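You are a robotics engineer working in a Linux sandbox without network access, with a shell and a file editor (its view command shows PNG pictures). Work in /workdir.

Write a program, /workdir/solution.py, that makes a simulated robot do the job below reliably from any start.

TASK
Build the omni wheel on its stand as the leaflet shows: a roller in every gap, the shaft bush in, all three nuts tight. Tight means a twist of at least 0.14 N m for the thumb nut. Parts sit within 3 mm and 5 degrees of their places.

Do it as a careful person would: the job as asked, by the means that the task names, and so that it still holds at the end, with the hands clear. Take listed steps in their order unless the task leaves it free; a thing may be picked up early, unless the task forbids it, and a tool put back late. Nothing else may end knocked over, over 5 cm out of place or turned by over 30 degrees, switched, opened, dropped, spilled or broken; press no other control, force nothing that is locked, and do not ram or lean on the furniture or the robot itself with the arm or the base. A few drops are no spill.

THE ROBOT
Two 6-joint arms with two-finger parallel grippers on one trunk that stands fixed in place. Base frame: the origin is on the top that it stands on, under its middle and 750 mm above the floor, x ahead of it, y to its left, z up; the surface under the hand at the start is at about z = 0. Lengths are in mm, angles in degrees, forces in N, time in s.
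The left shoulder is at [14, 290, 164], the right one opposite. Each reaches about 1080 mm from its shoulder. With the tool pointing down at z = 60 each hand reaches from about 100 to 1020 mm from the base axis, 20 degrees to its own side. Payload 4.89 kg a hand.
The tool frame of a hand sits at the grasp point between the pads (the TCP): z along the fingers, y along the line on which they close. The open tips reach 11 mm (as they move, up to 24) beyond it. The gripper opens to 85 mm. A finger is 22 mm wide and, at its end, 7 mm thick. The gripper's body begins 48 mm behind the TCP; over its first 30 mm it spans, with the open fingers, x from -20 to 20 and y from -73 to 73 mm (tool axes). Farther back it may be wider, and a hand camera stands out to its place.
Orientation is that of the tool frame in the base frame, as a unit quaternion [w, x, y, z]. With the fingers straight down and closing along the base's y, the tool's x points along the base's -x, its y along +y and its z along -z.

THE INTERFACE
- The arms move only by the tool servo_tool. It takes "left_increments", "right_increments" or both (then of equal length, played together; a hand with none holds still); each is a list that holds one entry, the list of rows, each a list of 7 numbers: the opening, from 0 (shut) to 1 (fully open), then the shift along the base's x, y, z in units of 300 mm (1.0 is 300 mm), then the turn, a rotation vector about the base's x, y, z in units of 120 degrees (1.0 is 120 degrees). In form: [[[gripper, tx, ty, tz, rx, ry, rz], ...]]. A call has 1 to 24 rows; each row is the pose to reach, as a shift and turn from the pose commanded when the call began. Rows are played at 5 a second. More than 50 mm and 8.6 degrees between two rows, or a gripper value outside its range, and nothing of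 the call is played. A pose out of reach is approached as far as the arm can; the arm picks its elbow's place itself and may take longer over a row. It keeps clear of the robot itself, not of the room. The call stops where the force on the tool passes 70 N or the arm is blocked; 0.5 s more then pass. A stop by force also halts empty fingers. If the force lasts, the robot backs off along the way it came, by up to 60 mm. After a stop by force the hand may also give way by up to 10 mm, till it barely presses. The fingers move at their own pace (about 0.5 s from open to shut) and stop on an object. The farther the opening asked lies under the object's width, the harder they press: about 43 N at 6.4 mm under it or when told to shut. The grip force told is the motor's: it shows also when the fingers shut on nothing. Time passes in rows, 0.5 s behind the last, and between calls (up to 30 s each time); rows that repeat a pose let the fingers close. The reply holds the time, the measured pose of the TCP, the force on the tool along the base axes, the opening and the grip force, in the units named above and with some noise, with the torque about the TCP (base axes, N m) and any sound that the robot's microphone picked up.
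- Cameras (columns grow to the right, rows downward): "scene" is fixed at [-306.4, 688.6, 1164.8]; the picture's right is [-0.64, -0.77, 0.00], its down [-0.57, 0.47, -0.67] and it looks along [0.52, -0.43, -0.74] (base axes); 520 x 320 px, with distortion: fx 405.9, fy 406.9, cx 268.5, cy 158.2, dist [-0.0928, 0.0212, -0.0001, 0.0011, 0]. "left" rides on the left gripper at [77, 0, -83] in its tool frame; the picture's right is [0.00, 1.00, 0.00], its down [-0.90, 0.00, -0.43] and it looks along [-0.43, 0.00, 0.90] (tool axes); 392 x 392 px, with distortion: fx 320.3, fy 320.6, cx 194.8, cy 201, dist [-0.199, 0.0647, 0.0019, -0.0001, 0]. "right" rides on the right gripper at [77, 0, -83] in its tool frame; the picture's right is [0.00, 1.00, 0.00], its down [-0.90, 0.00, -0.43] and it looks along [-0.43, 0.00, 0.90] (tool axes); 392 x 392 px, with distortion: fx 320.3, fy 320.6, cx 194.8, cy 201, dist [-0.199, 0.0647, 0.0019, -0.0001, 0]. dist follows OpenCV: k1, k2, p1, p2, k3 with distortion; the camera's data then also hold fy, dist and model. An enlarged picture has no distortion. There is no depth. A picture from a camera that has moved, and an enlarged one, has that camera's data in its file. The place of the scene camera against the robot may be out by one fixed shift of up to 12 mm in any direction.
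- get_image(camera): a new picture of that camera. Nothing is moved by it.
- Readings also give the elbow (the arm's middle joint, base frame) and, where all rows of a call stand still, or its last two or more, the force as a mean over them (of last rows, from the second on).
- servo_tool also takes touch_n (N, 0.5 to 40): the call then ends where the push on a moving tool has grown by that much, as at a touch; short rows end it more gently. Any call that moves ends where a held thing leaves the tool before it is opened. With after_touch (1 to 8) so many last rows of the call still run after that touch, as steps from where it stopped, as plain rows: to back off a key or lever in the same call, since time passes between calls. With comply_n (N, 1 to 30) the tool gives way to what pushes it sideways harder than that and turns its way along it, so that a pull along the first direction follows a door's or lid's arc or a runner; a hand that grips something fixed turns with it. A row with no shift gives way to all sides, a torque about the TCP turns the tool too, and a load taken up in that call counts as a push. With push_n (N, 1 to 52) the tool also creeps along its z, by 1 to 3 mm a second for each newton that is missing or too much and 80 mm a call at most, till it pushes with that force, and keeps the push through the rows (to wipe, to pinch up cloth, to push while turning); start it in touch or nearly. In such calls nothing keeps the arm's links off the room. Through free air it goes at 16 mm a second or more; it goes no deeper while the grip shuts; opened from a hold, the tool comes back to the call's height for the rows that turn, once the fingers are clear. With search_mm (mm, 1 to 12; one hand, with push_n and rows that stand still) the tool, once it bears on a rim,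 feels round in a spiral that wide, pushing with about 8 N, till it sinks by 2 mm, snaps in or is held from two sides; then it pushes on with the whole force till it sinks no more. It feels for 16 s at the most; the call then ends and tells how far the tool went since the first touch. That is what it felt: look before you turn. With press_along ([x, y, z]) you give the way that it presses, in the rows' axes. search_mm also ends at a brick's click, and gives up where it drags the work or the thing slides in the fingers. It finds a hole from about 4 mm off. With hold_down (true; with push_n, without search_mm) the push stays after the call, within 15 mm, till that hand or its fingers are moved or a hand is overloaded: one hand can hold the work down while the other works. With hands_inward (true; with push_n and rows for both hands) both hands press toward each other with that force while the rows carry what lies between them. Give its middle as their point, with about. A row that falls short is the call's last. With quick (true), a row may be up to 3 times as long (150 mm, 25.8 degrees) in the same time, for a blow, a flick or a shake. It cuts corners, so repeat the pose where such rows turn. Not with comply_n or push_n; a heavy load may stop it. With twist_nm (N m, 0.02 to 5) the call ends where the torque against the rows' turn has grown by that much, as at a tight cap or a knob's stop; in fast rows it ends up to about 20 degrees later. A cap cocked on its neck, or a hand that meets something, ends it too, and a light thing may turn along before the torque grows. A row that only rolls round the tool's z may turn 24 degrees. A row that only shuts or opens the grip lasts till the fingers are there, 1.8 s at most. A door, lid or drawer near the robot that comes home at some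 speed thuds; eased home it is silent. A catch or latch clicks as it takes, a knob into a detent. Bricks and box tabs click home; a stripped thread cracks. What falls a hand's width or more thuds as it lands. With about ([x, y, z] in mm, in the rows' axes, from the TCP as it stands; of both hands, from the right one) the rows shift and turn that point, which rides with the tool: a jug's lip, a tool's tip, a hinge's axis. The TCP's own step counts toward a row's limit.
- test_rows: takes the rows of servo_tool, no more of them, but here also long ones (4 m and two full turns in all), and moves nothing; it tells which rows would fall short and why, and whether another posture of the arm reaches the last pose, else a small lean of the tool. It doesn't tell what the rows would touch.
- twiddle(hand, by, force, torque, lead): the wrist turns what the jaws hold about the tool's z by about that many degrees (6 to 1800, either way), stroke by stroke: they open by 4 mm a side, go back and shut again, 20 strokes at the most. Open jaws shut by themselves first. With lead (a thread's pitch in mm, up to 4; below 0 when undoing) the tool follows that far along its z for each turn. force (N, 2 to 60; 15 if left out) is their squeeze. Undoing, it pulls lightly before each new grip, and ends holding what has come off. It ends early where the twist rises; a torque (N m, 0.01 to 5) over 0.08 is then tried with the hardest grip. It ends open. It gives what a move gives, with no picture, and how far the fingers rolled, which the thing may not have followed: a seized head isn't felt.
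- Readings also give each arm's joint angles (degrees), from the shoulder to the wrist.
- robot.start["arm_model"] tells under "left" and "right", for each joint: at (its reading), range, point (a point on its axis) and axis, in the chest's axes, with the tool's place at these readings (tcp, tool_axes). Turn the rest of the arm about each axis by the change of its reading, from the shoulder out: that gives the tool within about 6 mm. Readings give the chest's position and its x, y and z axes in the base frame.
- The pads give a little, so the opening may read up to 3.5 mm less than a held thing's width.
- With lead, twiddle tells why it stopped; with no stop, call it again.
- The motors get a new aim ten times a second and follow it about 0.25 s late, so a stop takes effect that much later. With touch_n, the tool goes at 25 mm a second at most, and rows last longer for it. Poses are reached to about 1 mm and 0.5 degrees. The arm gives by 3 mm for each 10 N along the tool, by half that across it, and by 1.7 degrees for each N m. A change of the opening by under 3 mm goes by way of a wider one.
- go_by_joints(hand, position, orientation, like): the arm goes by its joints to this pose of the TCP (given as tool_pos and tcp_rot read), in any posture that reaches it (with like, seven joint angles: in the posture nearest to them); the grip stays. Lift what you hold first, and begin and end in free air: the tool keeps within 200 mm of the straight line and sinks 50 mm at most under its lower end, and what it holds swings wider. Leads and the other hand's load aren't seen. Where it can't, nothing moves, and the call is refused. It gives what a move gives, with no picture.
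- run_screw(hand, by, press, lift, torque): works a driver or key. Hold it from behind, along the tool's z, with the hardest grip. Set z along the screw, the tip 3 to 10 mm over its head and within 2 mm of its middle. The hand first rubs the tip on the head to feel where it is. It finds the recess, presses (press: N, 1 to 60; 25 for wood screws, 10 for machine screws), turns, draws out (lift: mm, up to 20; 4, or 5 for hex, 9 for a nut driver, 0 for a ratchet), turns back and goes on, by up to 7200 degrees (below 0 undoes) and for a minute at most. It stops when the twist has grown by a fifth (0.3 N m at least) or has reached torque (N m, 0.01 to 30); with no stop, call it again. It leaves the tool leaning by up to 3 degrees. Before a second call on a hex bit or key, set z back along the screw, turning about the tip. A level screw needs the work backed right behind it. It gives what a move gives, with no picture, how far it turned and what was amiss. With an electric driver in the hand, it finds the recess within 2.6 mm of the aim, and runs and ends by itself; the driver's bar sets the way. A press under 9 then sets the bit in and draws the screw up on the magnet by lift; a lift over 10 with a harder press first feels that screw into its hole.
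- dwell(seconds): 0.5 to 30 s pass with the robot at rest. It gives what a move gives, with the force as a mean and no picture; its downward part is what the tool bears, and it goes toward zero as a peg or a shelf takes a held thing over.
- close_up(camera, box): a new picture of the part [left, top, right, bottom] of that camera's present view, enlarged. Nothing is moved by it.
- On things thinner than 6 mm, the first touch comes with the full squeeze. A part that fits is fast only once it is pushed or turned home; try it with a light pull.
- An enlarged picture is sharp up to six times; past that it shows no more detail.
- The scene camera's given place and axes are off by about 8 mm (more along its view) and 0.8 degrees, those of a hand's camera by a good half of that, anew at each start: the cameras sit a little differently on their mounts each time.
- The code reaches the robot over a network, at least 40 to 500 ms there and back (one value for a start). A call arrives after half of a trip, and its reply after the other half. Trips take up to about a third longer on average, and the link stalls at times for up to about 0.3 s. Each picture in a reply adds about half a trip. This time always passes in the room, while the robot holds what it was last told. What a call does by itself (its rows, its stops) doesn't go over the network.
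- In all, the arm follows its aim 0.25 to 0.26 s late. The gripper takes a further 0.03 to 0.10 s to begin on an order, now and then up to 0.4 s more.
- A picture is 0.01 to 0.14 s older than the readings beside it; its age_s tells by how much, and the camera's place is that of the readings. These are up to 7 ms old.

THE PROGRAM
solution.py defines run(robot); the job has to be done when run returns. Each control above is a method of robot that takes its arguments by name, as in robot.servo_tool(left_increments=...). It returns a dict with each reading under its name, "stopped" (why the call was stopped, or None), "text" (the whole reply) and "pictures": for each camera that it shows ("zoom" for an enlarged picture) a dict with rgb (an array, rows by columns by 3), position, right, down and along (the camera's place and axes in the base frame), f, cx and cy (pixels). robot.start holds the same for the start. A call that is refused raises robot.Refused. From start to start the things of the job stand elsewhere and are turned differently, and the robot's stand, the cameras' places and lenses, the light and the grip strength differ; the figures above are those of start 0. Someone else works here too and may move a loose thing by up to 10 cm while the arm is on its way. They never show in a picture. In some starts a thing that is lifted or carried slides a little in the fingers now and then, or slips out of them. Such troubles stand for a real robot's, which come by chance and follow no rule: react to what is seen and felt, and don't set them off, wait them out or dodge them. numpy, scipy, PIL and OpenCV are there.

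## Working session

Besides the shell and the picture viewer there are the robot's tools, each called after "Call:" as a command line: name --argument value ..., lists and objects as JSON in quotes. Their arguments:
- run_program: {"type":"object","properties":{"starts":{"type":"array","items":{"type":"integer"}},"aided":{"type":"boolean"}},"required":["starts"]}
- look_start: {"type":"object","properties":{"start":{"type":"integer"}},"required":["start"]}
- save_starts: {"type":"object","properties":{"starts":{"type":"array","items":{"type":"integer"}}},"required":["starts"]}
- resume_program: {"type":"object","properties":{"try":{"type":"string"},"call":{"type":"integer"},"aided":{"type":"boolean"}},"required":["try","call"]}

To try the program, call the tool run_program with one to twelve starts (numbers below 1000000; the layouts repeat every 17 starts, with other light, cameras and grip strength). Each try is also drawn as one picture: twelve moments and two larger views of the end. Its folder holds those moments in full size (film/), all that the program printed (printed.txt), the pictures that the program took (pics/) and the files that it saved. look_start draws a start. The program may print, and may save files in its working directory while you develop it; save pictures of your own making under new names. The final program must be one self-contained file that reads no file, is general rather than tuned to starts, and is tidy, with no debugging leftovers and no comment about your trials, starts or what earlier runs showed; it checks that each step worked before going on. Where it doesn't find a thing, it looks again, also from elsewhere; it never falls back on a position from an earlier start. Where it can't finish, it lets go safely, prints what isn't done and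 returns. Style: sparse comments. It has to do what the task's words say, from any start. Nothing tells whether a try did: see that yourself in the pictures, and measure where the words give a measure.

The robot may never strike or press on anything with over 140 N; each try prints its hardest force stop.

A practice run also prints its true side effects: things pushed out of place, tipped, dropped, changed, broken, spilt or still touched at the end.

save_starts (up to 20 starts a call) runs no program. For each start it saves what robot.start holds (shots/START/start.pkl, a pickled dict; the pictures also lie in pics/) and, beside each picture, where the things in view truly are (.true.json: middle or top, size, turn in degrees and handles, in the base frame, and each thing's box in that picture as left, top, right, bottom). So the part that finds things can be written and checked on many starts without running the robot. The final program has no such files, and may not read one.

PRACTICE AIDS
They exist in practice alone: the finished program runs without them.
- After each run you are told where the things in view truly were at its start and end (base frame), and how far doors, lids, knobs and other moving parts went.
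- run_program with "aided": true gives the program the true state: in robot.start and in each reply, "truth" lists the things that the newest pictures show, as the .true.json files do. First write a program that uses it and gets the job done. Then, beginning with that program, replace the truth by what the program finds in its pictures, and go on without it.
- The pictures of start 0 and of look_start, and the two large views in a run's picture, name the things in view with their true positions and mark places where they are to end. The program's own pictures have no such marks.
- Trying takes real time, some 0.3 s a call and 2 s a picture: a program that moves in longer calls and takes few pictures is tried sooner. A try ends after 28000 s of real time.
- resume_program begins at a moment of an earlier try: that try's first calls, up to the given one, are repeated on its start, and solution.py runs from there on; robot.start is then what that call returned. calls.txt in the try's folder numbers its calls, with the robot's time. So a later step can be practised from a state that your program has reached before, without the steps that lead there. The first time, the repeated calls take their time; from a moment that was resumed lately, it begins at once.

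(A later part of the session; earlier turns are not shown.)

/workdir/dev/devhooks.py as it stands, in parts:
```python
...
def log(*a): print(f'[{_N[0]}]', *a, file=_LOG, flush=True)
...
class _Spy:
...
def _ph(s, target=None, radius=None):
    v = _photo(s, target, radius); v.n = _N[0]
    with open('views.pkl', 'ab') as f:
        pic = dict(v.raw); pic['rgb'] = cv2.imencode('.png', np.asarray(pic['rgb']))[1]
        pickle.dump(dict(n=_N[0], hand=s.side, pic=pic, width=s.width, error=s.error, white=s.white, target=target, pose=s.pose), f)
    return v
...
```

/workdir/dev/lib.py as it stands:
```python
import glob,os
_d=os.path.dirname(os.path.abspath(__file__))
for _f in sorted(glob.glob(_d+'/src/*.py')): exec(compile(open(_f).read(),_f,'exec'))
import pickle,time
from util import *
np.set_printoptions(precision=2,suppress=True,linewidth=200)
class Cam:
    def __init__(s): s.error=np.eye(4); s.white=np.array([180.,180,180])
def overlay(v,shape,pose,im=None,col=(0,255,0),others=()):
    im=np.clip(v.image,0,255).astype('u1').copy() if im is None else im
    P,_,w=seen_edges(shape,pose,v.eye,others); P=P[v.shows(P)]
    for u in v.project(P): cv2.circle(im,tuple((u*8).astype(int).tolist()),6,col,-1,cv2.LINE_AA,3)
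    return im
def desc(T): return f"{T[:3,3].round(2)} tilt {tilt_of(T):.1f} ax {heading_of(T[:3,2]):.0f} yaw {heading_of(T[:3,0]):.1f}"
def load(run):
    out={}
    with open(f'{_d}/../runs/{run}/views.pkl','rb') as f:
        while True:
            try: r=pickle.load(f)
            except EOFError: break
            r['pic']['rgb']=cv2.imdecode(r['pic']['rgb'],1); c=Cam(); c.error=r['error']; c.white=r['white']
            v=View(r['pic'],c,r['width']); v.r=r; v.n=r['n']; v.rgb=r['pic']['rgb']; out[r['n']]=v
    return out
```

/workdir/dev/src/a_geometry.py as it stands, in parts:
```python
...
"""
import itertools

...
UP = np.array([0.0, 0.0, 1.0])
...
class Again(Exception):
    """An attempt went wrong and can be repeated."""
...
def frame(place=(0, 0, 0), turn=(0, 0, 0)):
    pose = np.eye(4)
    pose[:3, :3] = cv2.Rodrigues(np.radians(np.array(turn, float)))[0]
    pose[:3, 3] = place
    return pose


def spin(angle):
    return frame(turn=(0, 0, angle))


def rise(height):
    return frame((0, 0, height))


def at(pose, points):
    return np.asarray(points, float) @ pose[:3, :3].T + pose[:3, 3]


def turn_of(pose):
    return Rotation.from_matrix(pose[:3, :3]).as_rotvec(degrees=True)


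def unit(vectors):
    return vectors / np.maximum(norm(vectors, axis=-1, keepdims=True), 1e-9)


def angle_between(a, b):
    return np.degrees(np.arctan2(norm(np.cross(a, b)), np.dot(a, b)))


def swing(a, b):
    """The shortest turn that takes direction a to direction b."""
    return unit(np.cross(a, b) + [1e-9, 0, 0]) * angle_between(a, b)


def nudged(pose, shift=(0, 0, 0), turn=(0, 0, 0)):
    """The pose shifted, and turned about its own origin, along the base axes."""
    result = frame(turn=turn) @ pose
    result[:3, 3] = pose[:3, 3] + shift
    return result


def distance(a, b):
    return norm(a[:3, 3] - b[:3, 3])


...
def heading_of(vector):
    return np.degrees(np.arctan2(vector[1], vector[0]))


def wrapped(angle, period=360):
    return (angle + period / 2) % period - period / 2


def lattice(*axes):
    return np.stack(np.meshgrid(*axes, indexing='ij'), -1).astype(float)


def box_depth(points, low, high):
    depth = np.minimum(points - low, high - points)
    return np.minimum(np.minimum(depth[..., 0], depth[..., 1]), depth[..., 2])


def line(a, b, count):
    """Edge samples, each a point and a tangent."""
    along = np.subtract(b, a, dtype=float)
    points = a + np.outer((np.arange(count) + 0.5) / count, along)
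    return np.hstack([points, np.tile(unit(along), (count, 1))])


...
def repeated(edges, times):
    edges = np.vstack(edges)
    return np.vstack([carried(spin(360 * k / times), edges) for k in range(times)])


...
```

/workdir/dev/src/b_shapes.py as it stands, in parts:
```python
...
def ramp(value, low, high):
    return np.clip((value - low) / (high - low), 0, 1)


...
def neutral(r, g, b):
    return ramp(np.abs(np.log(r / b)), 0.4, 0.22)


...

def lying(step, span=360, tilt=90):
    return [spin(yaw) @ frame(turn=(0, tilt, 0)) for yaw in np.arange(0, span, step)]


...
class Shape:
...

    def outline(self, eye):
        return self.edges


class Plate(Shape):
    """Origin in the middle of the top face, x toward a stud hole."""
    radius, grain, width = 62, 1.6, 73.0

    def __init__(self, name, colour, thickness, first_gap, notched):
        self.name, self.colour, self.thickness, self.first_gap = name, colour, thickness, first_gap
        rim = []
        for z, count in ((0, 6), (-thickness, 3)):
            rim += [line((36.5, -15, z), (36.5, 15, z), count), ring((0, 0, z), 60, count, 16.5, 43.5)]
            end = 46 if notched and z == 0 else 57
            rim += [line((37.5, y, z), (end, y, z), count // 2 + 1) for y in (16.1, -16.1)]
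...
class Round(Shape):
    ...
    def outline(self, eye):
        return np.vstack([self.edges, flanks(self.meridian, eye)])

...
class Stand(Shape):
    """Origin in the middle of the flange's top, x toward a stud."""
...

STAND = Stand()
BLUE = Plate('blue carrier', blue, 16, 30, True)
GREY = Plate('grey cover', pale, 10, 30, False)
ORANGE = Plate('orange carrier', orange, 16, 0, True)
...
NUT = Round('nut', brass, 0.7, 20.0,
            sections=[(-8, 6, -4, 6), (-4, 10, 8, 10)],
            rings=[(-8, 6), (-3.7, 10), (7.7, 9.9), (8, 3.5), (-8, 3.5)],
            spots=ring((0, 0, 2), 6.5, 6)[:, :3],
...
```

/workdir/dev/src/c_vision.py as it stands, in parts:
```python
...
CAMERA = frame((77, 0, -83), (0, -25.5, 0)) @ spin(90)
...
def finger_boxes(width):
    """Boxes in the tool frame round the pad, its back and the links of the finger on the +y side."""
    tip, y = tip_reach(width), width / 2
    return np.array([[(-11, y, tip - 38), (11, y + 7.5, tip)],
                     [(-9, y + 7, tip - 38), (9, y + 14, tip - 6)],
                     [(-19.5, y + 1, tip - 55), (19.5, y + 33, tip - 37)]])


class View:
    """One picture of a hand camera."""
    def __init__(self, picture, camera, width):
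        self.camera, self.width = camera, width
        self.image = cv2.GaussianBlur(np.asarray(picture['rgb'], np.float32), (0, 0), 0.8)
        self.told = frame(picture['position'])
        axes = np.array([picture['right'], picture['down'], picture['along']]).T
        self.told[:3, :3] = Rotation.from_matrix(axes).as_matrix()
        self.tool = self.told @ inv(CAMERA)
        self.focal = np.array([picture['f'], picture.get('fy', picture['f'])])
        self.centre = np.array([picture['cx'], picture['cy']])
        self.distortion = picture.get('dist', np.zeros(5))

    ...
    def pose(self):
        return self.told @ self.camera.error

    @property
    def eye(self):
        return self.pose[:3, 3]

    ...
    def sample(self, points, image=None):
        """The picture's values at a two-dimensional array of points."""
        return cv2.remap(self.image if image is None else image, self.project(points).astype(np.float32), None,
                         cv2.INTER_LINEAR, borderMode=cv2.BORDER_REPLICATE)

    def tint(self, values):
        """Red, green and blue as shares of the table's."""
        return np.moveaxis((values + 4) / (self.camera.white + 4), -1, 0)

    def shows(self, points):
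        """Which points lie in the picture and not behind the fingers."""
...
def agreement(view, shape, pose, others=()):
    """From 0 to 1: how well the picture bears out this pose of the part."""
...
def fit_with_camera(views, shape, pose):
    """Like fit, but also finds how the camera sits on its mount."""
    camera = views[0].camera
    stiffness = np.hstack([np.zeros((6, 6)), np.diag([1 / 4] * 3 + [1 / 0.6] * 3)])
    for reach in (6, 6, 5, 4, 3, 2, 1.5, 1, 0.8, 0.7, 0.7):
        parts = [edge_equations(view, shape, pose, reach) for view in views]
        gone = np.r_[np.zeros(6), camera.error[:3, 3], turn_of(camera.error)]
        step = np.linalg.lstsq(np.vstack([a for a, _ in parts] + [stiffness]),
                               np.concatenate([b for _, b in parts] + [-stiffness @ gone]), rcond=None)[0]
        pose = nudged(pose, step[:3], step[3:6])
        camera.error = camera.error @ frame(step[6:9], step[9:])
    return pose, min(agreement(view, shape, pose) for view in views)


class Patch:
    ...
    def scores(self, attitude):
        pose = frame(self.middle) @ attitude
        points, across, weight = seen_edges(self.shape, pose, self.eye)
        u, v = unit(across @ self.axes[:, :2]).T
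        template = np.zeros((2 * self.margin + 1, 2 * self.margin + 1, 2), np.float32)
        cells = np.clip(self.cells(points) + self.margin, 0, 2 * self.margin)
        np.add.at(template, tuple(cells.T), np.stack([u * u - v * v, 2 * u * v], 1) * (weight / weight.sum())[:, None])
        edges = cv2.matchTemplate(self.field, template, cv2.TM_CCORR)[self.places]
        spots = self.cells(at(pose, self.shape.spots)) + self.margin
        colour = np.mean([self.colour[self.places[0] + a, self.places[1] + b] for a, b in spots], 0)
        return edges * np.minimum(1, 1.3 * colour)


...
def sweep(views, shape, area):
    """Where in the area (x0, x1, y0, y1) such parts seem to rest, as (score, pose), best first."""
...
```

```bash
cd /workdir/dev
python - <<'E'
import re
s=open('src/b_shapes.py').read()
s=s.replace('''def lying(step''','''def wood(r, g, b):
    return ramp(np.log(r / b), 0.2, 0.3)


def lying(step''')
s=s.replace('''    def outline(self, eye):
        return self.edges

''','''    def outline(self, eye):
        return self.edges

    @functools.cached_property
    def skin(self):
        """Points that cover the surface."""
        steps = np.arange(-self.radius, self.radius, 1.2)
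        points = lattice(steps, steps, steps[np.abs(steps) < 64]).reshape(-1, 3)
        return points[np.abs(self.depth(points) - 0.5) < 0.7]

    def lowest(self, pose):
        return at(pose, self.edges[:, :3])[:, 2].min()

''',1)
s=s.replace('''STAND = Stand()
''','''class Board(Shape):
    """One of the two kit boards; origin in the middle of the top face."""
    name, radius, grain = 'board', 215, 4.0
    colour = staticmethod(wood)
    size = np.array([150, 155, 0])
    rails = [(x - 2, x + 2, -140, 140, 17) for x in (-14.5, 24.5, 70.5, 109.5)]

    def __init__(self):
        x, y, _ = self.size
        self.edges = repeated([line((x, -y, 0), (x, y, 0), 40), line((-x, y, 0), (x, y, 0), 40)], 2)
        self.spots = lattice([-110, -60, 48], [-100, -30, 30, 100], [0]).reshape(-1, 3)
        self.rests = [([spin(yaw) for yaw in np.arange(-24, 25, 1.5)], 4)]

    def depth(self, points):
        return box_depth(points, -self.size - 8 * UP, self.size)


STAND, BOARD = Stand(), Board()
''')
s=s.replace("sections=[(-8, 6, -4, 6)","sections=[(-8, 7, -4, 7)").replace("rings=[(-8, 6),","rings=[(-7.8, 6.9),")
open('src/b_shapes.py','w').write(s)
s=open('src/a_geometry.py').read().replace("import itertools","import functools\nimport itertools")
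open('src/a_geometry.py','w').write(s)
s=open('src/c_vision.py').read()
s=s.replace("return edges * np.minimum(1, 1.3 * colour)","return edges * ramp(colour, 0.25, 0.85)")
s=s.replace("np.diag([1 / 4] * 3 + [1 / 0.6] * 3)","np.diag([0.1] * 3 + [0.5] * 3)")
open('src/c_vision.py','w').write(s)
E
rm src/d_arm.py
cat > src/d_table.py <<'E'
# ---------------------------------------------------------------- what stands on the table

class Item:
    def __init__(self, shape, pose):
        self.shape, self.pose = shape, pose


def box_points(low, high, pitch):
    """Points on the faces of a box."""
    points = lattice(*[np.linspace(a, b, int(np.ceil((b - a) / pitch)) + 1) for a, b in zip(low, high)]).reshape(-1, 3)
    return points[box_depth(points, np.array(low), np.array(high)) < 1e-6]


@functools.cache
def hand_points(width):
    """Points in the tool frame on the fingers, and on the rest of the hand."""
    pad, back, links = finger_boxes(width)
    fingers = np.vstack([box_points(*pad, 3.8), box_points(*back, 4.5)])
    rest = np.vstack([box_points(*links, 10), box_points((-20, 0, -100), (20, 73, -48), 13),
                      box_points((-54, 0, -118), (92, 18, -84), 13), box_points((-36, 0, -200), (36, 38, -100), 18)])
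    return [np.vstack([half, half * (1, -1, 1)]) for half in (fingers, rest)]


class Table:
    """The loose parts, the wheel so far, and a map of how high things stand."""
    CELL, TALL = 2.0, 270.0
    GRID = lattice(np.arange(-100, 780, CELL), np.arange(-740, 740, CELL), [0])[:, :, 0]

    def __init__(self):
        self.loose, self.built = [], []
        self.floor = np.zeros(self.GRID.shape[:2], np.float32)
        self.clutter = np.zeros(self.floor.shape, bool)
        self.bare = np.zeros(self.floor.shape, bool)
        self.refresh()

    def cells(self, points):
        index = np.rint((points[..., :2] - self.GRID[0, 0, :2]) / self.CELL).astype(int)
        return tuple(np.moveaxis(np.clip(index, 0, np.array(self.floor.shape) - 1), -1, 0))

    @classmethod
    def disc(cls, radius):
        size = 2 * round(radius / cls.CELL) + 1
        return cv2.getStructuringElement(cv2.MORPH_ELLIPSE, (size, size))

    def chart(self, views, boards):
        """Notes the boards, the rails on the right one, and all that is neither board nor bare table."""
        self.floor[:] = 0
        for pose in sorted(boards, key=lambda pose: -pose[1, 3]):
            local = at(inv(pose), self.GRID) * (1, 1, 0)
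            self.floor[BOARD.depth(local - UP) > 0] = 8
            for x0, x1, y0, y1, height in BOARD.rails if pose[1, 3] < 0 else ():
                self.floor[box_depth(local, np.array([x0, y0, -9]), np.array([x1, y1, 9])) > -1] = 8 + height
        seen, self.bare[:] = np.zeros_like(self.bare), False
        for view in views:
            r, g, b = view.tint(view.sample(self.GRID))
            shown = view.shows(self.GRID[::2, ::2]).repeat(2, 0).repeat(2, 1)
            seen |= shown
            self.bare |= shown & (neutral(r, g, b) > 0.7) & (g > 0.42)
        self.clutter = seen & ~self.bare & (cv2.dilate(self.floor, self.disc(4)) == 0)

    def refresh(self, without=None):
        """Draws the height maps anew, leaving one item out."""
        heights, known = self.floor.copy(), np.zeros(self.floor.shape, np.uint8)
        for item in self.loose + self.built:
            points = at(item.pose, item.shape.skin)
            known[self.cells(points)] = 1
            if item is not without:
                np.maximum.at(heights, self.cells(points), points[:, 2])
        strange = self.clutter & (cv2.dilate(known, self.disc(6)) == 0)
        heights[cv2.morphologyEx(strange.astype(np.uint8), cv2.MORPH_OPEN, self.disc(14)) > 0] = self.TALL
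        heights[norm(self.GRID, axis=2) < 85] = 2 * self.TALL
        self.heights, self.padded = heights, cv2.dilate(heights, self.disc(6))

    def clearance(self, tool, width):
        """How far the hand could sink from here before it came too near something."""
        fingers, rest = [at(tool, points) for points in hand_points(round(width))]
        return min(self.above(fingers, self.heights), self.above(rest, self.padded) - 2)

    def headroom(self, tool, width, load=np.empty((0, 3))):
        """Like clearance, with more room to the sides and with the points of a load."""
        fingers, rest = hand_points(round(width))
        return self.above(at(tool, np.vstack([fingers[::3], rest, load])), self.padded)

    def above(self, points, heights):
        return (points[:, 2] - heights[self.cells(points)]).min()

    def free_spots(self):
        """Level, empty places, each with the room round it."""
        spots = []
        for level in (0, 8):
            room = ndimage.distance_transform_edt((self.heights == level) & (self.bare | (level > 0))) * self.CELL
            spots += [(self.GRID[10 * i, 10 * j] + level * UP, room[10 * i, 10 * j])
                      for i, j in np.argwhere(room[::10, ::10] > 38)]
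        return spots


E
cat > src/e_arm.py <<'E'
# ---------------------------------------------------------------- the arms

DOWN = frame(turn=(0, 180, 0))
OPEN = 85.0


def tool_pose(place, yaw):
    """Fingers straight down, the camera looking toward the heading yaw."""
    return frame(place) @ spin(yaw) @ DOWN


def view_pose(target, reach, yaw, pitch):
    """The tool pose at which the camera looks at the target, pitch degrees off straight down."""
    camera = spin(yaw) @ frame(turn=(0, 25.5 - pitch, 0)) @ DOWN @ CAMERA
    camera[:3, 3] = target - reach * camera[:3, 2]
    return camera @ inv(CAMERA)


class Lost(Again):
    """The held part has left the fingers."""


class Arm:
    """One arm with its gripper and its camera.

    pose is the measured pose of the tool and aim the commanded one; load is the held Item, posed in the tool frame.
    """

    def __init__(self, robot, side, table):
        self.robot, self.side, self.table = robot, side, table
        self.sign = 1 if side == 'left' else -1
        self.base = np.array(robot.start['arm_model'][side]['point'][0]) + robot.start['chest position']
        self.error, self.white = np.eye(4), np.full(3, 180.0)
        self.camera_shift, self.tool_shift = np.zeros(3), np.zeros(3)
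        self.opening, self.load = OPEN, None
        self.read(robot.start)
        self.aim = self.pose

    def read(self, reply):
        w, x, y, z = reply[self.side + '_tcp_rot']
        self.pose = frame(reply[self.side + '_tool_pos'] + self.tool_shift)
        self.pose[:3, :3] = Rotation.from_quat([x, y, z, w]).as_matrix()
        self.width = reply[self.side + '_width']
        self.force = np.array(reply[self.side + '_ft_force'])
        self.torque = np.array(reply[self.side + '_wrist_torque'])
        return reply['stopped']

    # reach

    def heading(self, pose):
        """The direction in which the arm points at this tool pose."""
        out = at(pose, (0, 0, -242)) - self.base
        return heading_of(out) + self.sign * np.degrees(np.arcsin(min(1, 134 / norm(out[:2]))))

    def ease(self, pose):
        """Roughly how far this tool pose is from the arm's limits and from its own body."""
        plane = spin(self.heading(pose))[:3, :3]
        wrist = at(pose, (0, 0, -242)) - self.base
        link = unit(np.cross(pose[:3, 2], plane[:, 1]))
        stretch = norm(((wrist - 100 * link) @ plane)[::2])
        body = norm(((at(pose, (0, 0, -70)) - self.base) @ plane)[::2])
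        roll = abs(heading_of(-link @ pose[:3, :3]))
        return min(stretch - 160, 790 - stretch, body - 174, norm(wrist[:2]) - 165, 10 * (167 - roll))

    def angles(self, pose):
        """The tool's lean, as a turn, and its yaw, counted so that the last joint stays in range."""
        lean = swing(-UP, pose[:3, 2])
        heading = self.heading(pose)
        yaw = heading_of(-(frame(turn=-lean) @ pose)[:3, 0])
        return np.array([lean[0], lean[1], heading + wrapped(yaw - heading)])

    @property
    def yaw(self):
        return self.angles(self.aim)[2]

    def between(self, start, end, shares):
        a, b = self.angles(start), self.angles(end)
        poses = []
        for share in shares:
            x, y, yaw = a + share * (b - a)
            poses.append(frame(start[:3, 3] + share * (end - start)[:3, 3], (x, y, 0)) @ spin(yaw) @ DOWN)
        return poses

    def way(self, start, end, pace):
        """Rows from start to end, at most pace mm apart, that speed up and slow down."""
        turn = np.abs(self.angles(end) - self.angles(start))
        rows = max(distance(start, end) / pace, (turn[2] + norm(turn[:2])) / 8)
        for count in itertools.count(1):
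            speed = np.minimum(1, 0.5 * np.minimum(np.arange(count) + 1, np.arange(count, 0, -1)))
            if speed.sum() >= rows:
                return self.between(start, end, speed.cumsum() / speed.sum())

    def route(self, target, then=()):
        """Waypoints of a low, free way to the target from which the poses then are in reach too; or None."""
        load = at(self.load.pose, self.load.shape.skin[::29]) if self.load else np.empty((0, 3))

        def outward(pose):
            out = (pose[:3, 3] - self.base) * (1, 1, 0)
            return nudged(pose, unit(out) * max(0, 360 - norm(out)))

        def at_least(height, pose):
            return rise(max(0, height - pose[2, 3])) @ pose

        def passing(stops):
            return [pose for a, b in zip(stops, stops[1:]) for pose in self.way(a, b, 12)]

        for stops in ([self.aim, target], [self.aim, outward(self.aim), outward(target), target]):
            needed = [pose[2, 3] + 12 - room for pose in passing(stops)
                      if (room := self.table.headroom(pose, max(self.opening, self.width), load)) < 10]
            stops = [at_least(max(needed, default=0), pose) for pose in stops] + [target]
            poses = passing([self.aim] + stops + list(then))
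            if min(map(self.ease, poses)) > min(-20, self.ease(self.aim) - 1):
                chosen = [poses[i] for i in np.unique(np.linspace(0, len(poses) - 1, 24).astype(int))]
                if 'short' not in self.robot.test_rows(**self.rows(chosen))['text']:
                    return stops
        return None

    # motion

    def rows(self, poses):
        return {self.side + '_increments': [[[self.opening / OPEN, *((pose - self.aim)[:3, 3] / 300).tolist(),
                                              *(turn_of(pose @ inv(self.aim)) / 120).tolist()] for pose in poses]]}

    def play(self, poses, **options):
        """Goes through the poses; tells whether a touch or the like stopped it."""
        for first in range(0, len(poses), 24):
            chunk = poses[first:first + 24]
            stopped = self.read(self.robot.servo_tool(**self.rows(chunk), **options))
            self.follow(chunk[-1], stopped)
            if self.load and self.width < self.opening + 1.5:
                self.load = None
                raise Lost('it left the fingers')
            if stopped:
                return True
        return False

    def follow(self, end, stopped):
        """Keeps aim in step with the pose that the robot holds as commanded."""
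        travel = (end - self.aim)[:3, 3]
        miss, twist = (self.pose - end)[:3, 3], turn_of(self.pose @ inv(end))
        if stopped and "row's line" in stopped:
            along = unit(travel) * (unit(travel) @ miss)
            end, miss = nudged(end, along), miss - along
        elif stopped:
            end = self.pose
        elif norm(travel) > 5 and norm(self.force) < 3:
            end = nudged(end, 0.1 * miss, 0.05 * twist)
        astray = norm(miss) > 2 + 0.4 * norm(self.force) or norm(twist) > 1.5
        self.aim = self.pose if astray else end

    def move(self, *targets, pace=44, **options):
        legs = [(a, b) for a, b in zip((self.aim,) + targets, targets) if not np.allclose(a, b, atol=1e-3)]
        return self.play([pose for a, b in legs for pose in self.way(a, b, pace)] + [targets[-1]], **options)

    def lift(self, height):
        self.move(rise(height) @ self.aim, pace=14)

    def go(self, target, then=()):
        """Travels to the target if there is a way; tells whether there was one."""
        stops = self.route(target, then)
        if stops is None:
            return False
        if self.move(*stops) or distance(self.pose, target) > 4:
            self.lift(20)
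            raise Again('the arm was held up')
        return True

    def park(self):
        home = tool_pose((360, self.sign * 400, 320), 0)
        if distance(self.aim, home) > 120 and not self.go(home):
            self.move(rise(max(0, 320 - self.aim[2, 3])) @ self.aim, home)

    def grip(self, opening):
        self.opening, self.load = float(np.clip(opening, 0, OPEN)), None
        self.play([self.aim] * 3)

    # pictures

    def photograph(self, target=None, radius=None):
        """The whole picture, or an enlarged one of a ball round the target."""
        if target is None:
            return View(self.robot.get_image(camera=self.side)['pictures'][self.side], self, self.width)
        lens = View(self.robot.start['pictures'][self.side], self, self.width)
        local = at(inv(self.pose @ CAMERA @ self.error), target)
        size = np.array(lens.image.shape[1::-1])
        half = np.clip(lens.focal[0] * radius / local[2], size.min() / 12, size.min() / 2)
        middle = np.clip(lens.pixels(local), half, size - half)
        box = np.rint(np.r_[middle - half, middle + half]).astype(int).tolist()
        return View(self.robot.close_up(camera=self.side, box=box)['pictures']['zoom'], self, self.width)

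    def look(self, target, radius, pitch=25, unlike=()):
        """A picture of the target from a place in reach, and from another side than the views unlike."""
        sights = [view.eye - target for view in unlike]
        options = itertools.product((0, 60, 130, 220), (0, 35, -35, 70, -70, 110, -110, 150, -150), (0, 12, 25, 38))
        yaw = self.yaw
        for back, turn, slant in sorted(options, key=lambda o: o[0] + 0.6 * abs(o[1]) + 2 * abs(o[2] - pitch)):
            pose = view_pose(target, 175 + radius + back, yaw + turn, slant)
            sight = at(pose, CAMERA[:3, 3]) - target
            if (all(angle_between(sight, other) > 23 for other in sights) and self.ease(pose) > 0
                    and self.table.headroom(pose, self.opening) > 15 and self.go(pose)):
                return self.photograph(target, radius)
        raise Again('no view of it')


E
python - <<'E'
s=open('src/c_vision.py').read()
s=s.replace('''        self.tool = self.told @ inv(CAMERA)
''','')
s=s.replace('''        return self.told @ self.camera.error
''','''        return frame(self.camera.camera_shift) @ self.told @ self.camera.error

    @property
    def tool(self):
        return frame(self.camera.camera_shift) @ self.told @ inv(CAMERA)
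''')
open('src/c_vision.py','w').write(s)
s=open('lib.py').read().replace("s.error=np.eye(4);","s.error=np.eye(4); s.camera_shift=np.zeros(3);").replace("c.white=r['white']","c.white=r['white']; c.camera_shift=r.get('shift',np.zeros(3))")
open('lib.py','w').write(s)
s=open('devhooks.py').read().replace("target=target,","target=target, shift=s.camera_shift,")
open('devhooks.py','w').write(s)
E
cat > src/f_job.py <<'E'
# ---------------------------------------------------------------- the job

def table_white(views):
    pixels = np.vstack([view.image[::4, ::4].reshape(-1, 3) for view in views])
    level = pixels.min(1)
    return np.median(pixels[level > np.percentile(level, 65)], 0)


def levelled(pose):
    return frame(pose[:3, 3]) @ spin(heading_of(pose[:3, 0]))


class Job:
    def __init__(self, robot):
        self.robot, self.table = robot, Table()
        self.left, self.right = self.arms = [Arm(robot, side, self.table) for side in ('left', 'right')]

    def overview(self, arm, x=370):
        views = []
        arm.opening = OPEN
        for y in (40, 240, 450):
            arm.move(rise(max(0, 330 - arm.aim[2, 3])) @ arm.aim, view_pose((x, arm.sign * y - 25, 0), 450, 0, 0))
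            views.append(arm.photograph())
        arm.white = table_white(views)
        return views

    def calibrate(self, arm, stand):
        """Finds the camera's true place on the hand, and the stand's pose, from views all round the stand."""
        middle, views, shifts = stand[:3, 3], [], []
        heading = arm.heading(tool_pose(middle, 0))
        for yaw, pitch, reach in ((0, 0, 330), (-60, 42, 300), (-135, 25, 320), (0, 25, 250), (60, 42, 300),
                                  (135, 25, 320)):
            if arm.go(view_pose(middle, reach, heading + yaw, pitch)):
                arm.play([arm.aim])
                views.append(arm.photograph(middle, 98))
                shifts.append((views[-1].tool - arm.pose)[:3, 3])
        arm.tool_shift = arm.tool_shift + np.median(shifts, 0)
        stand, _ = fit_with_camera(views, STAND, stand)
        turns = [stand @ spin(yaw) for yaw in (0, 90, 180, 270)]
        stand = max(turns, key=lambda pose: sum(agreement(view, STAND, pose) for view in views))
        return fit_with_camera(views, STAND, stand)
E
cat > x3.py <<'E'
def run(robot):
    robot=_Spy(robot); J=Job(robot)
    V=J.overview(J.left)+J.overview(J.right)
    S=sweep(V,STAND,(150,550,-250,200))[0][1]; log(desc(S))
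    B=sweep(V,ORANGE,(120,580,-120,600))[0][1]
    for a in J.arms:
        T,s=J.calibrate(a,S); log(a.side,desc(T),s,a.error[:3,3],turn_of(a.error),a.tool_shift)
        e=a.error; W=[]
        h=a.heading(tool_pose(B[:3,3],0))
        for yaw,pitch,reach in((135,25,300),(60,42,280),(0,25,220),(-135,25,300),(-60,42,280),(0,0,300)):
            if a.go(view_pose(B[:3,3],reach,h+yaw,pitch)): W.append(a.photograph(B[:3,3],72))
        T,s=fit_with_camera(W,ORANGE,B); log('   plate',len(W),desc(T),s,a.error[:3,3],turn_of(a.error)); a.error=e
        a.park(); a.photograph()
E
cat src/*.py devhooks.py x3.py > ../solution.py; python -c "import lib"
```

```text
(no output)
```

Call:
run_program --starts '[1,5,14,15]'

```text
start 1: the program ran to its end; ended at 141 s after 100 calls; force stops 0; side effects: none; picture: runs/009_start1/film.png
truly, at the start (base frame, mm): roller carrier middle [239.0, 355.0, 16.0], turned 2.0 degrees; rubber roller middle [450.0, -200.0, 22.0], turned -90.0 degrees; rubber roller middle [450.0, -252.0, 22.0], turned -90.0 degrees; rubber roller middle [450.0, -304.0, 22.0], turned -90.0 degrees; rubber roller middle [450.0, -356.0, 22.0], turned -90.0 degrees; rubber roller middle [450.0, -408.0, 22.0], turned -90.0 degrees; rubber roller middle [450.0, -460.0, 22.0], turned -90.0 degrees; carrier cover middle [420.0, 387.0, 13.0], turned -73.0 degrees; roller carrier middle [209.0, 157.0, 16.0], turned -84.0 degrees; rubber roller middle [365.0, -200.0, 22.0], turned -90.0 degrees; rubber roller middle [365.0, -252.0, 22.0], turned -90.0 degrees; rubber roller middle [365.0, -304.0, 22.0], turned -90.0 degrees; rubber roller middle [365.0, -356.0, 22.0], turned -90.0 degrees; rubber roller middle [365.0, -408.0,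 22.0], turned -90.0 degrees; rubber roller middle [365.0, -460.0, 22.0], turned -90.0 degrees; carrier cover middle [443.0, 166.0, 13.0], turned -16.0 degrees
truly, at the end (base frame, mm): roller carrier middle [239.0, 355.0, 16.0], turned 2.0 degrees; rubber roller middle [450.0, -200.0, 22.0], turned -90.0 degrees; rubber roller middle [450.0, -252.0, 22.0], turned -90.0 degrees; rubber roller middle [450.0, -304.0, 22.0], turned -90.0 degrees; rubber roller middle [450.0, -356.0, 22.0], turned -90.0 degrees; rubber roller middle [450.0, -408.0, 22.0], turned -90.0 degrees; rubber roller middle [450.0, -460.0, 22.0], turned -90.0 degrees; carrier cover middle [420.0, 387.0, 13.0], turned -73.0 degrees; roller carrier middle [209.0, 157.0, 16.0], turned -84.0 degrees; rubber roller middle [365.0, -200.0, 22.0], turned -90.0 degrees; rubber roller middle [365.0, -252.0, 22.0], turned -90.0 degrees; rubber roller middle [365.0, -304.0, 22.0], turned -90.0 degrees; rubber roller middle [365.0, -356.0, 22.0], turned -90.0 degrees; rubber roller middle [365.0, -408.0, 22.0], turned -90.0 degrees; rubber roller middle [365.0, -460.0, 22.0], turned -90.0 degrees; carrier cover middle [443.0, 166.0, 13.0], turned -16.0 degrees

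start 5: the program ran to its end; ended at 120 s after 98 calls; force stops 0; side effects: none; picture: runs/009_start5/film.png
truly, at the start (base frame, mm): roller carrier middle [264.0, 429.0, 16.0], turned -97.0 degrees; rubber roller middle [450.0, -150.0, 22.0], turned -90.0 degrees; rubber roller middle [450.0, -202.0, 22.0], turned -90.0 degrees; rubber roller middle [450.0, -254.0, 22.0], turned -90.0 degrees; rubber roller middle [450.0, -306.0, 22.0], turned -90.0 degrees; rubber roller middle [450.0, -358.0, 22.0], turned -90.0 degrees; rubber roller middle [450.0, -410.0, 22.0], turned -90.0 degrees; carrier cover middle [435.0, 380.0, 13.0], turned -97.0 degrees; roller carrier middle [205.0, 202.0, 16.0], turned -32.0 degrees; rubber roller middle [365.0, -150.0, 22.0], turned -90.0 degrees; rubber roller middle [365.0, -202.0, 22.0], turned -90.0 degrees; rubber roller middle [365.0, -254.0, 22.0], turned -90.0 degrees; rubber roller middle [365.0, -306.0, 22.0], turned -90.0 degrees; rubber roller middle [365.0, -358.0, 22.0], turned -90.0 degrees; rubber roller middle [365.0, -410.0, 22.0], turned -90.0 degrees; carrier cover middle [437.0, 224.0, 13.0], turned -57.0 degrees
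truly, at the end (base frame, mm): roller carrier middle [264.0, 429.0, 16.0], turned -97.0 degrees; rubber roller middle [450.0, -150.0, 22.0], turned -90.0 degrees; rubber roller middle [450.0, -202.0, 22.0], turned -90.0 degrees; rubber roller middle [450.0, -254.0, 22.0], turned -90.0 degrees; rubber roller middle [450.0, -306.0, 22.0], turned -90.0 degrees; rubber roller middle [450.0, -358.0, 22.0], turned -90.0 degrees; rubber roller middle [450.0, -410.0, 22.0], turned -90.0 degrees; carrier cover middle [435.0, 380.0, 13.0], turned -97.0 degrees; roller carrier middle [205.0, 202.0, 16.0], turned -32.0 degrees; rubber roller middle [365.0, -150.0, 22.0], turned -90.0 degrees; rubber roller middle [365.0, -202.0, 22.0], turned -90.0 degrees; rubber roller middle [365.0, -254.0, 22.0], turned -90.0 degrees; rubber roller middle [365.0, -306.0, 22.0], turned -90.0 degrees; rubber roller middle [365.0, -358.0, 22.0], turned -90.0 degrees; rubber roller middle [365.0, -410.0, 22.0], turned -90.0 degrees; carrier cover middle [437.0, 224.0, 13.0], turned -57.0 degrees

start 14: the program ran to its end; ended at 122 s after 98 calls; force stops 0; side effects: none; picture: runs/009_start14/film.png
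truly, at the start (base frame, mm): roller carrier middle [278.0, 401.0, 14.0], turned 90.0 degrees; rubber roller middle [450.0, -200.0, 22.0], turned -90.0 degrees; rubber roller middle [450.0, -252.0, 22.0], turned -90.0 degrees; rubber roller middle [450.0, -304.0, 22.0], turned -90.0 degrees; rubber roller middle [450.0, -356.0, 22.0], turned -90.0 degrees; rubber roller middle [450.0, -408.0, 22.0], turned -90.0 degrees; rubber roller middle [450.0, -460.0, 22.0], turned -90.0 degrees; carrier cover middle [433.0, 386.0, 13.0], turned -121.0 degrees; roller carrier middle [233.0, 190.0, 16.0], turned 112.0 degrees; rubber roller middle [365.0, -200.0, 22.0], turned -90.0 degrees; rubber roller middle [365.0, -252.0, 22.0], turned -90.0 degrees; rubber roller middle [365.0, -304.0, 22.0], turned -90.0 degrees; rubber roller middle [365.0, -356.0, 22.0], turned -90.0 degrees; rubber roller middle [365.0, -408.0, 22.0], turned -90.0 degrees; rubber roller middle [365.0, -460.0, 22.0], turned -90.0 degrees; carrier cover middle [440.0, 149.0, 13.0], turned -59.0 degrees
truly, at the end (base frame, mm): roller carrier middle [278.0, 401.0, 14.0], turned 90.0 degrees; rubber roller middle [450.0, -200.0, 22.0], turned -90.0 degrees; rubber roller middle [450.0, -252.0, 22.0], turned -90.0 degrees; rubber roller middle [450.0, -304.0, 22.0], turned -90.0 degrees; rubber roller middle [450.0, -356.0, 22.0], turned -90.0 degrees; rubber roller middle [450.0, -408.0, 22.0], turned -90.0 degrees; rubber roller middle [450.0, -460.0, 22.0], turned -90.0 degrees; carrier cover middle [433.0, 386.0, 13.0], turned -121.0 degrees; roller carrier middle [233.0, 190.0, 16.0], turned 112.0 degrees; rubber roller middle [365.0, -200.0, 22.0], turned -90.0 degrees; rubber roller middle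 [365.0, -252.0, 22.0], turned -90.0 degrees; rubber roller middle [365.0, -304.0, 22.0], turned -90.0 degrees; rubber roller middle [365.0, -356.0, 22.0], turned -90.0 degrees; rubber roller middle [365.0, -408.0, 22.0], turned -90.0 degrees; rubber roller middle [365.0, -460.0, 22.0], turned -90.0 degrees; carrier cover middle [440.0, 149.0, 13.0], turned -59.0 degrees

start 15: the program ran to its end; ended at 122 s after 99 calls; force stops 0; side effects: none; picture: runs/009_start15/film.png
truly, at the start (base frame, mm): roller carrier middle [241.0, 385.0, 16.0], turned 121.0 degrees; rubber roller middle [450.0, -200.0, 22.0], turned -90.0 degrees; rubber roller middle [450.0, -252.0, 22.0], turned -90.0 degrees; rubber roller middle [450.0, -304.0, 22.0], turned -90.0 degrees; rubber roller middle [450.0, -356.0, 22.0], turned -90.0 degrees; rubber roller middle [450.0, -408.0, 22.0], turned -90.0 degrees; rubber roller middle [450.0, -460.0, 22.0], turned -90.0 degrees; carrier cover middle [431.0, 340.0, 13.0], turned -94.0 degrees; rubber roller middle [365.0, -200.0, 22.0], turned -90.0 degrees; rubber roller middle [365.0, -252.0, 22.0], turned -90.0 degrees; rubber roller middle [365.0, -304.0, 22.0], turned -90.0 degrees; rubber roller middle [365.0, -356.0, 22.0], turned -90.0 degrees; rubber roller middle [365.0, -408.0, 22.0], turned -90.0 degrees; rubber roller middle [365.0, -460.0, 22.0], turned -90.0 degrees; carrier cover middle [441.0, 184.0, 13.0], turned -54.0 degrees; shaft bush middle [548.0, -385.0, 15.0], turned 90.0 degrees
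truly, at the end (base frame, mm): roller carrier middle [241.0, 385.0, 16.0], turned 121.0 degrees; rubber roller middle [450.0, -200.0, 22.0], turned -90.0 degrees; rubber roller middle [450.0, -252.0, 22.0], turned -90.0 degrees; rubber roller middle [450.0, -304.0, 22.0], turned -90.0 degrees; rubber roller middle [450.0, -356.0, 22.0], turned -90.0 degrees; rubber roller middle [450.0, -408.0, 22.0], turned -90.0 degrees; rubber roller middle [450.0, -460.0, 22.0], turned -90.0 degrees; carrier cover middle [431.0, 340.0, 13.0], turned -94.0 degrees; roller carrier middle [211.0, 165.0, 16.0], turned -161.0 degrees; rubber roller middle [365.0, -200.0, 22.0], turned -90.0 degrees; rubber roller middle [365.0, -252.0, 22.0], turned -90.0 degrees; rubber roller middle [365.0, -304.0, 22.0], turned -90.0 degrees; rubber roller middle [365.0, -356.0, 22.0], turned -90.0 degrees; rubber roller middle [365.0, -408.0, 22.0], turned -90.0 degrees; rubber roller middle [365.0, -460.0, 22.0], turned -90.0 degrees; carrier cover middle [441.0, 184.0, 13.0], turned -54.0 degrees
```

```bash
cd /workdir/runs; for d in $(ls -td */ | head -4); do echo $d; cut -c1-250 $d/log.txt | grep -v "every row"; done
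```

```text
009_start1/
[12] [326.19 -44.41  34.  ] tilt 0.0 ax 0 yaw 0.0
[36] left [329.6  -49.98  34.03] tilt 0.1 ax -108 yaw -0.5 0.7347727782170016 [ 1.53 -1.28 -4.29] [ 0.31 -0.44  0.64] [-0.49 -0.08 -0.59]
[53]    plate 5 [208.63 157.17  22.94] tilt 0.3 ax -121 yaw 5.5 0.8599072486539062 [ 1.32 -2.97 -4.37] [ 0.1  -0.43  0.63]
[80] right [329.97 -49.18  35.34] tilt 0.2 ax -86 yaw 0.0 0.7411655055933887 [-0.41  6.04 -3.77] [ 0.17 -0.53  0.12] [-0.11  0.51  0.38]
[93]    < test_rows {} right hand would fall short: row 5, 6, 7, 8, 9, 10, 11, 12, 13, 14, 15 (row 5: the arm would meet the other arm; short by 9.0 mm and 7.0 degrees; no clear posture reaches the last pose from here) 
[94]    < test_rows {} right hand would fall short: row 6, 7, 8, 9, 10, 11, 12, 13, 14, 15, 16, 17 (row 6: the arm would meet the other arm; short by 9.0 mm and 7.0 degrees; no clear posture reaches the last pose from here) 
[97]    plate 5 [208.85 157.7   24.15] tilt 0.3 ax -127 yaw 5.8 0.8273705110903703 [-0.09  4.86 -3.7 ] [ 0.03 -0.61  0.34]
009_start5/
[12] [332.79  -7.01  38.  ] tilt 0.0 ax 0 yaw 0.0
[36] left [330.47  -0.18  33.29] tilt 0.2 ax -78 yaw -0.0 0.738212483200769 [ 7.32  1.6  -2.24] [0.31 0.22 0.12] [ 0.67 -0.25 -0.97]
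[53]    plate 5 [205.8  192.41  24.49] tilt 4.0 ax -83 yaw 54.2 0.12806271256126 [ 3.37 -2.2  -7.94] [-0.45  1.01  0.65]
[80] right [329.58  -0.13  34.61] tilt 0.2 ax -76 yaw -0.4 0.749304763807657 [1.2  0.39 1.1 ] [-0.49  0.53  0.55] [-0.31 -0.42  0.46]
[87]    < test_rows {} right hand would fall short: row 12, 13 (row 12: the arm would meet the other arm; short by 5.0 mm and 4.0 degrees; no clear posture reaches the last pose from here; it does with the tool turned by [7.0, 14.0, 0.0] degrees abou
[88]    < test_rows {} right hand would fall short: row 13, 14, 15 (row 13: the arm would meet the other arm; short by 6.0 mm and 4.0 degrees; no clear posture reaches the last pose from here; it does with the tool turned by [7.0, 14.0, 0.0] degrees 
[89]    < test_rows {} right hand would fall short: row 22, 23, 24 (row 22: the arm would meet the other arm; short by 4.0 mm and 299.0 degrees; no clear posture reaches the last pose from here) 
[90]    < test_rows {} right hand would fall short: row 22, 23, 24 (row 22: the arm would meet the other arm; short by 9.0 mm and 293.0 degrees; no clear posture reaches the last pose from here) 
[91]    < test_rows {} right hand would fall short: row 13, 14, 15, 16, 17, 18, 19, 20, 21, 22 (row 13: the arm would meet the other arm; short by 7.0 mm and 6.0 degrees; no clear posture reaches the last pose from here) 
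[92]    < test_rows {} right hand would fall short: row 14, 15, 16, 17, 18, 19, 20, 21, 22, 23, 24 (row 14: the arm would meet the other arm; short by 7.0 mm and 6.0 degrees; no clear posture reaches the last pose from here) 
[95]    plate 3 [207.14 193.74  26.43] tilt 3.7 ax -88 yaw 56.1 0.14121818137202136 [-4.44  0.82 -6.45] [-0.58  1.63  0.7 ]
009_start15/
[12] [332.79 -53.21  38.  ] tilt 0.0 ax 0 yaw 0.0
[36] left [330.21 -49.86  34.3 ] tilt 0.2 ax 8 yaw 0.1 0.7360875950940812 [-1.33 -1.16 -5.69] [ 0.04 -0.08 -0.34] [ 0.57  0.06 -0.62]
[53]    plate 5 [210.18 164.85  22.98] tilt 7.8 ax -175 yaw 49.4 0.8725188325395469 [-1.73 -2.52 -5.47] [-0.12  0.   -0.64]
[80] right [329.65 -50.33  34.5 ] tilt 0.1 ax -57 yaw 0.2 0.7831685342678939 [ 2.82  0.95 -4.42] [ 0.33  0.07 -0.57] [-0.07 -0.41  0.26]
[90]    < test_rows {} right hand would fall short: row 6, 7, 8, 9, 10, 11, 12, 13, 14, 15, 16, 17, 18, 19, 20 (row 6: the arm would meet the other arm; short by 7.0 mm and 9.0 degrees; another posture of the arm reaches the last pose) 
[91]    < test_rows {} right hand would fall short: row 7, 8, 9, 10, 11, 12, 13, 14, 15, 16, 17, 18, 19, 20, 21, 22 (row 7: the arm would meet the other arm; short by 7.0 mm and 9.0 degrees; another posture of the arm reaches the last pose) 
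[92]    < test_rows {} right hand would fall short: row 4, 5, 6, 7, 8, 9, 10, 11, 12, 13 (row 4: the arm would meet the other arm; short by 5.0 mm and 3.0 degrees; no clear posture reaches the last pose from here) 
[93]    < test_rows {} right hand would fall short: row 5, 6, 7, 8, 9, 10, 11, 12, 13, 14, 15 (row 5: the arm would meet the other arm; short by 5.0 mm and 4.0 degrees; no clear posture reaches the last pose from here) 
[96]    plate 4 [209.82 164.6   24.6 ] tilt 7.8 ax -177 yaw 48.7 0.8935270990417239 [ 3.78  1.31 -5.54] [ 0.36 -0.11 -0.14]
009_start14/
[12] [330.59 -44.41  42.  ] tilt 0.0 ax 0 yaw 0.0
[36] left [329.9  -48.98  29.62] tilt 1.2 ax -149 yaw -3.1 0.16498672362930497 [10.54 11.81 -0.48] [ 1.14 -1.62  2.19] [-1.14  0.34 -2.05]
[53]    plate 5 [228.66 190.4   19.67] tilt 0.8 ax 31 yaw 79.8 0.10399776523103005 [ 8.03  8.27 -0.93] [ 0.69 -1.22  1.7 ]
[80] right [329.77 -49.82  34.68] tilt 0.0 ax -62 yaw 0.0 0.7835586376132918 [-4.62  4.96  0.51] [ 0.39 -0.31 -0.71] [-0.3   0.32  0.51]
[90]    < test_rows {} right hand would fall short: row 3, 4, 5, 6, 7, 8, 9, 10, 11, 12, 13, 14, 15, 16, 17, 18, 19, 20 (row 3: the arm would meet the other arm; short by 5.0 mm and 7.0 degrees; no clear posture reaches the last pose from here; it do
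[91]    < test_rows {} right hand would fall short: row 4, 5, 6, 7, 8, 9, 10, 11, 12, 13, 14, 15, 16, 17, 18, 19, 20, 21, 22 (row 4: the arm would meet the other arm; short by 5.0 mm and 7.0 degrees; no clear posture reaches the last pose from here; 
[92]    < test_rows {} right hand would fall short: row 3, 4, 5, 6, 7, 8, 9, 10, 11, 12, 13 (row 3: the arm would meet the other arm; short by 10.0 mm and 7.0 degrees; no clear posture reaches the last pose from here) 
[93]    < test_rows {} right hand would fall short: row 4, 5, 6, 7, 8, 9, 10, 11, 12, 13, 14, 15 (row 4: the arm would meet the other arm; short by 10.0 mm and 7.0 degrees; no clear posture reaches the last pose from here) 
[94]    < test_rows {} right hand would fall short: row 4, 5, 6, 7 (row 4: the arm would meet the other arm; short by 12.0 mm and 3.0 degrees; another posture of the arm reaches the last pose) 
[95]    < test_rows {} right hand would fall short: row 4, 5, 6, 7, 8, 9, 10, 11, 12, 13 (row 4: the arm would meet the other arm; short by 4.0 mm and 1.0 degrees; another posture of the arm reaches the last pose) 
[95]    plate 3 [227.7  191.47  21.32] tilt 3.8 ax -179 yaw 76.9 0.15770591556055483 [-8.83  7.09 -0.51] [0.96 0.38 0.86]
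```

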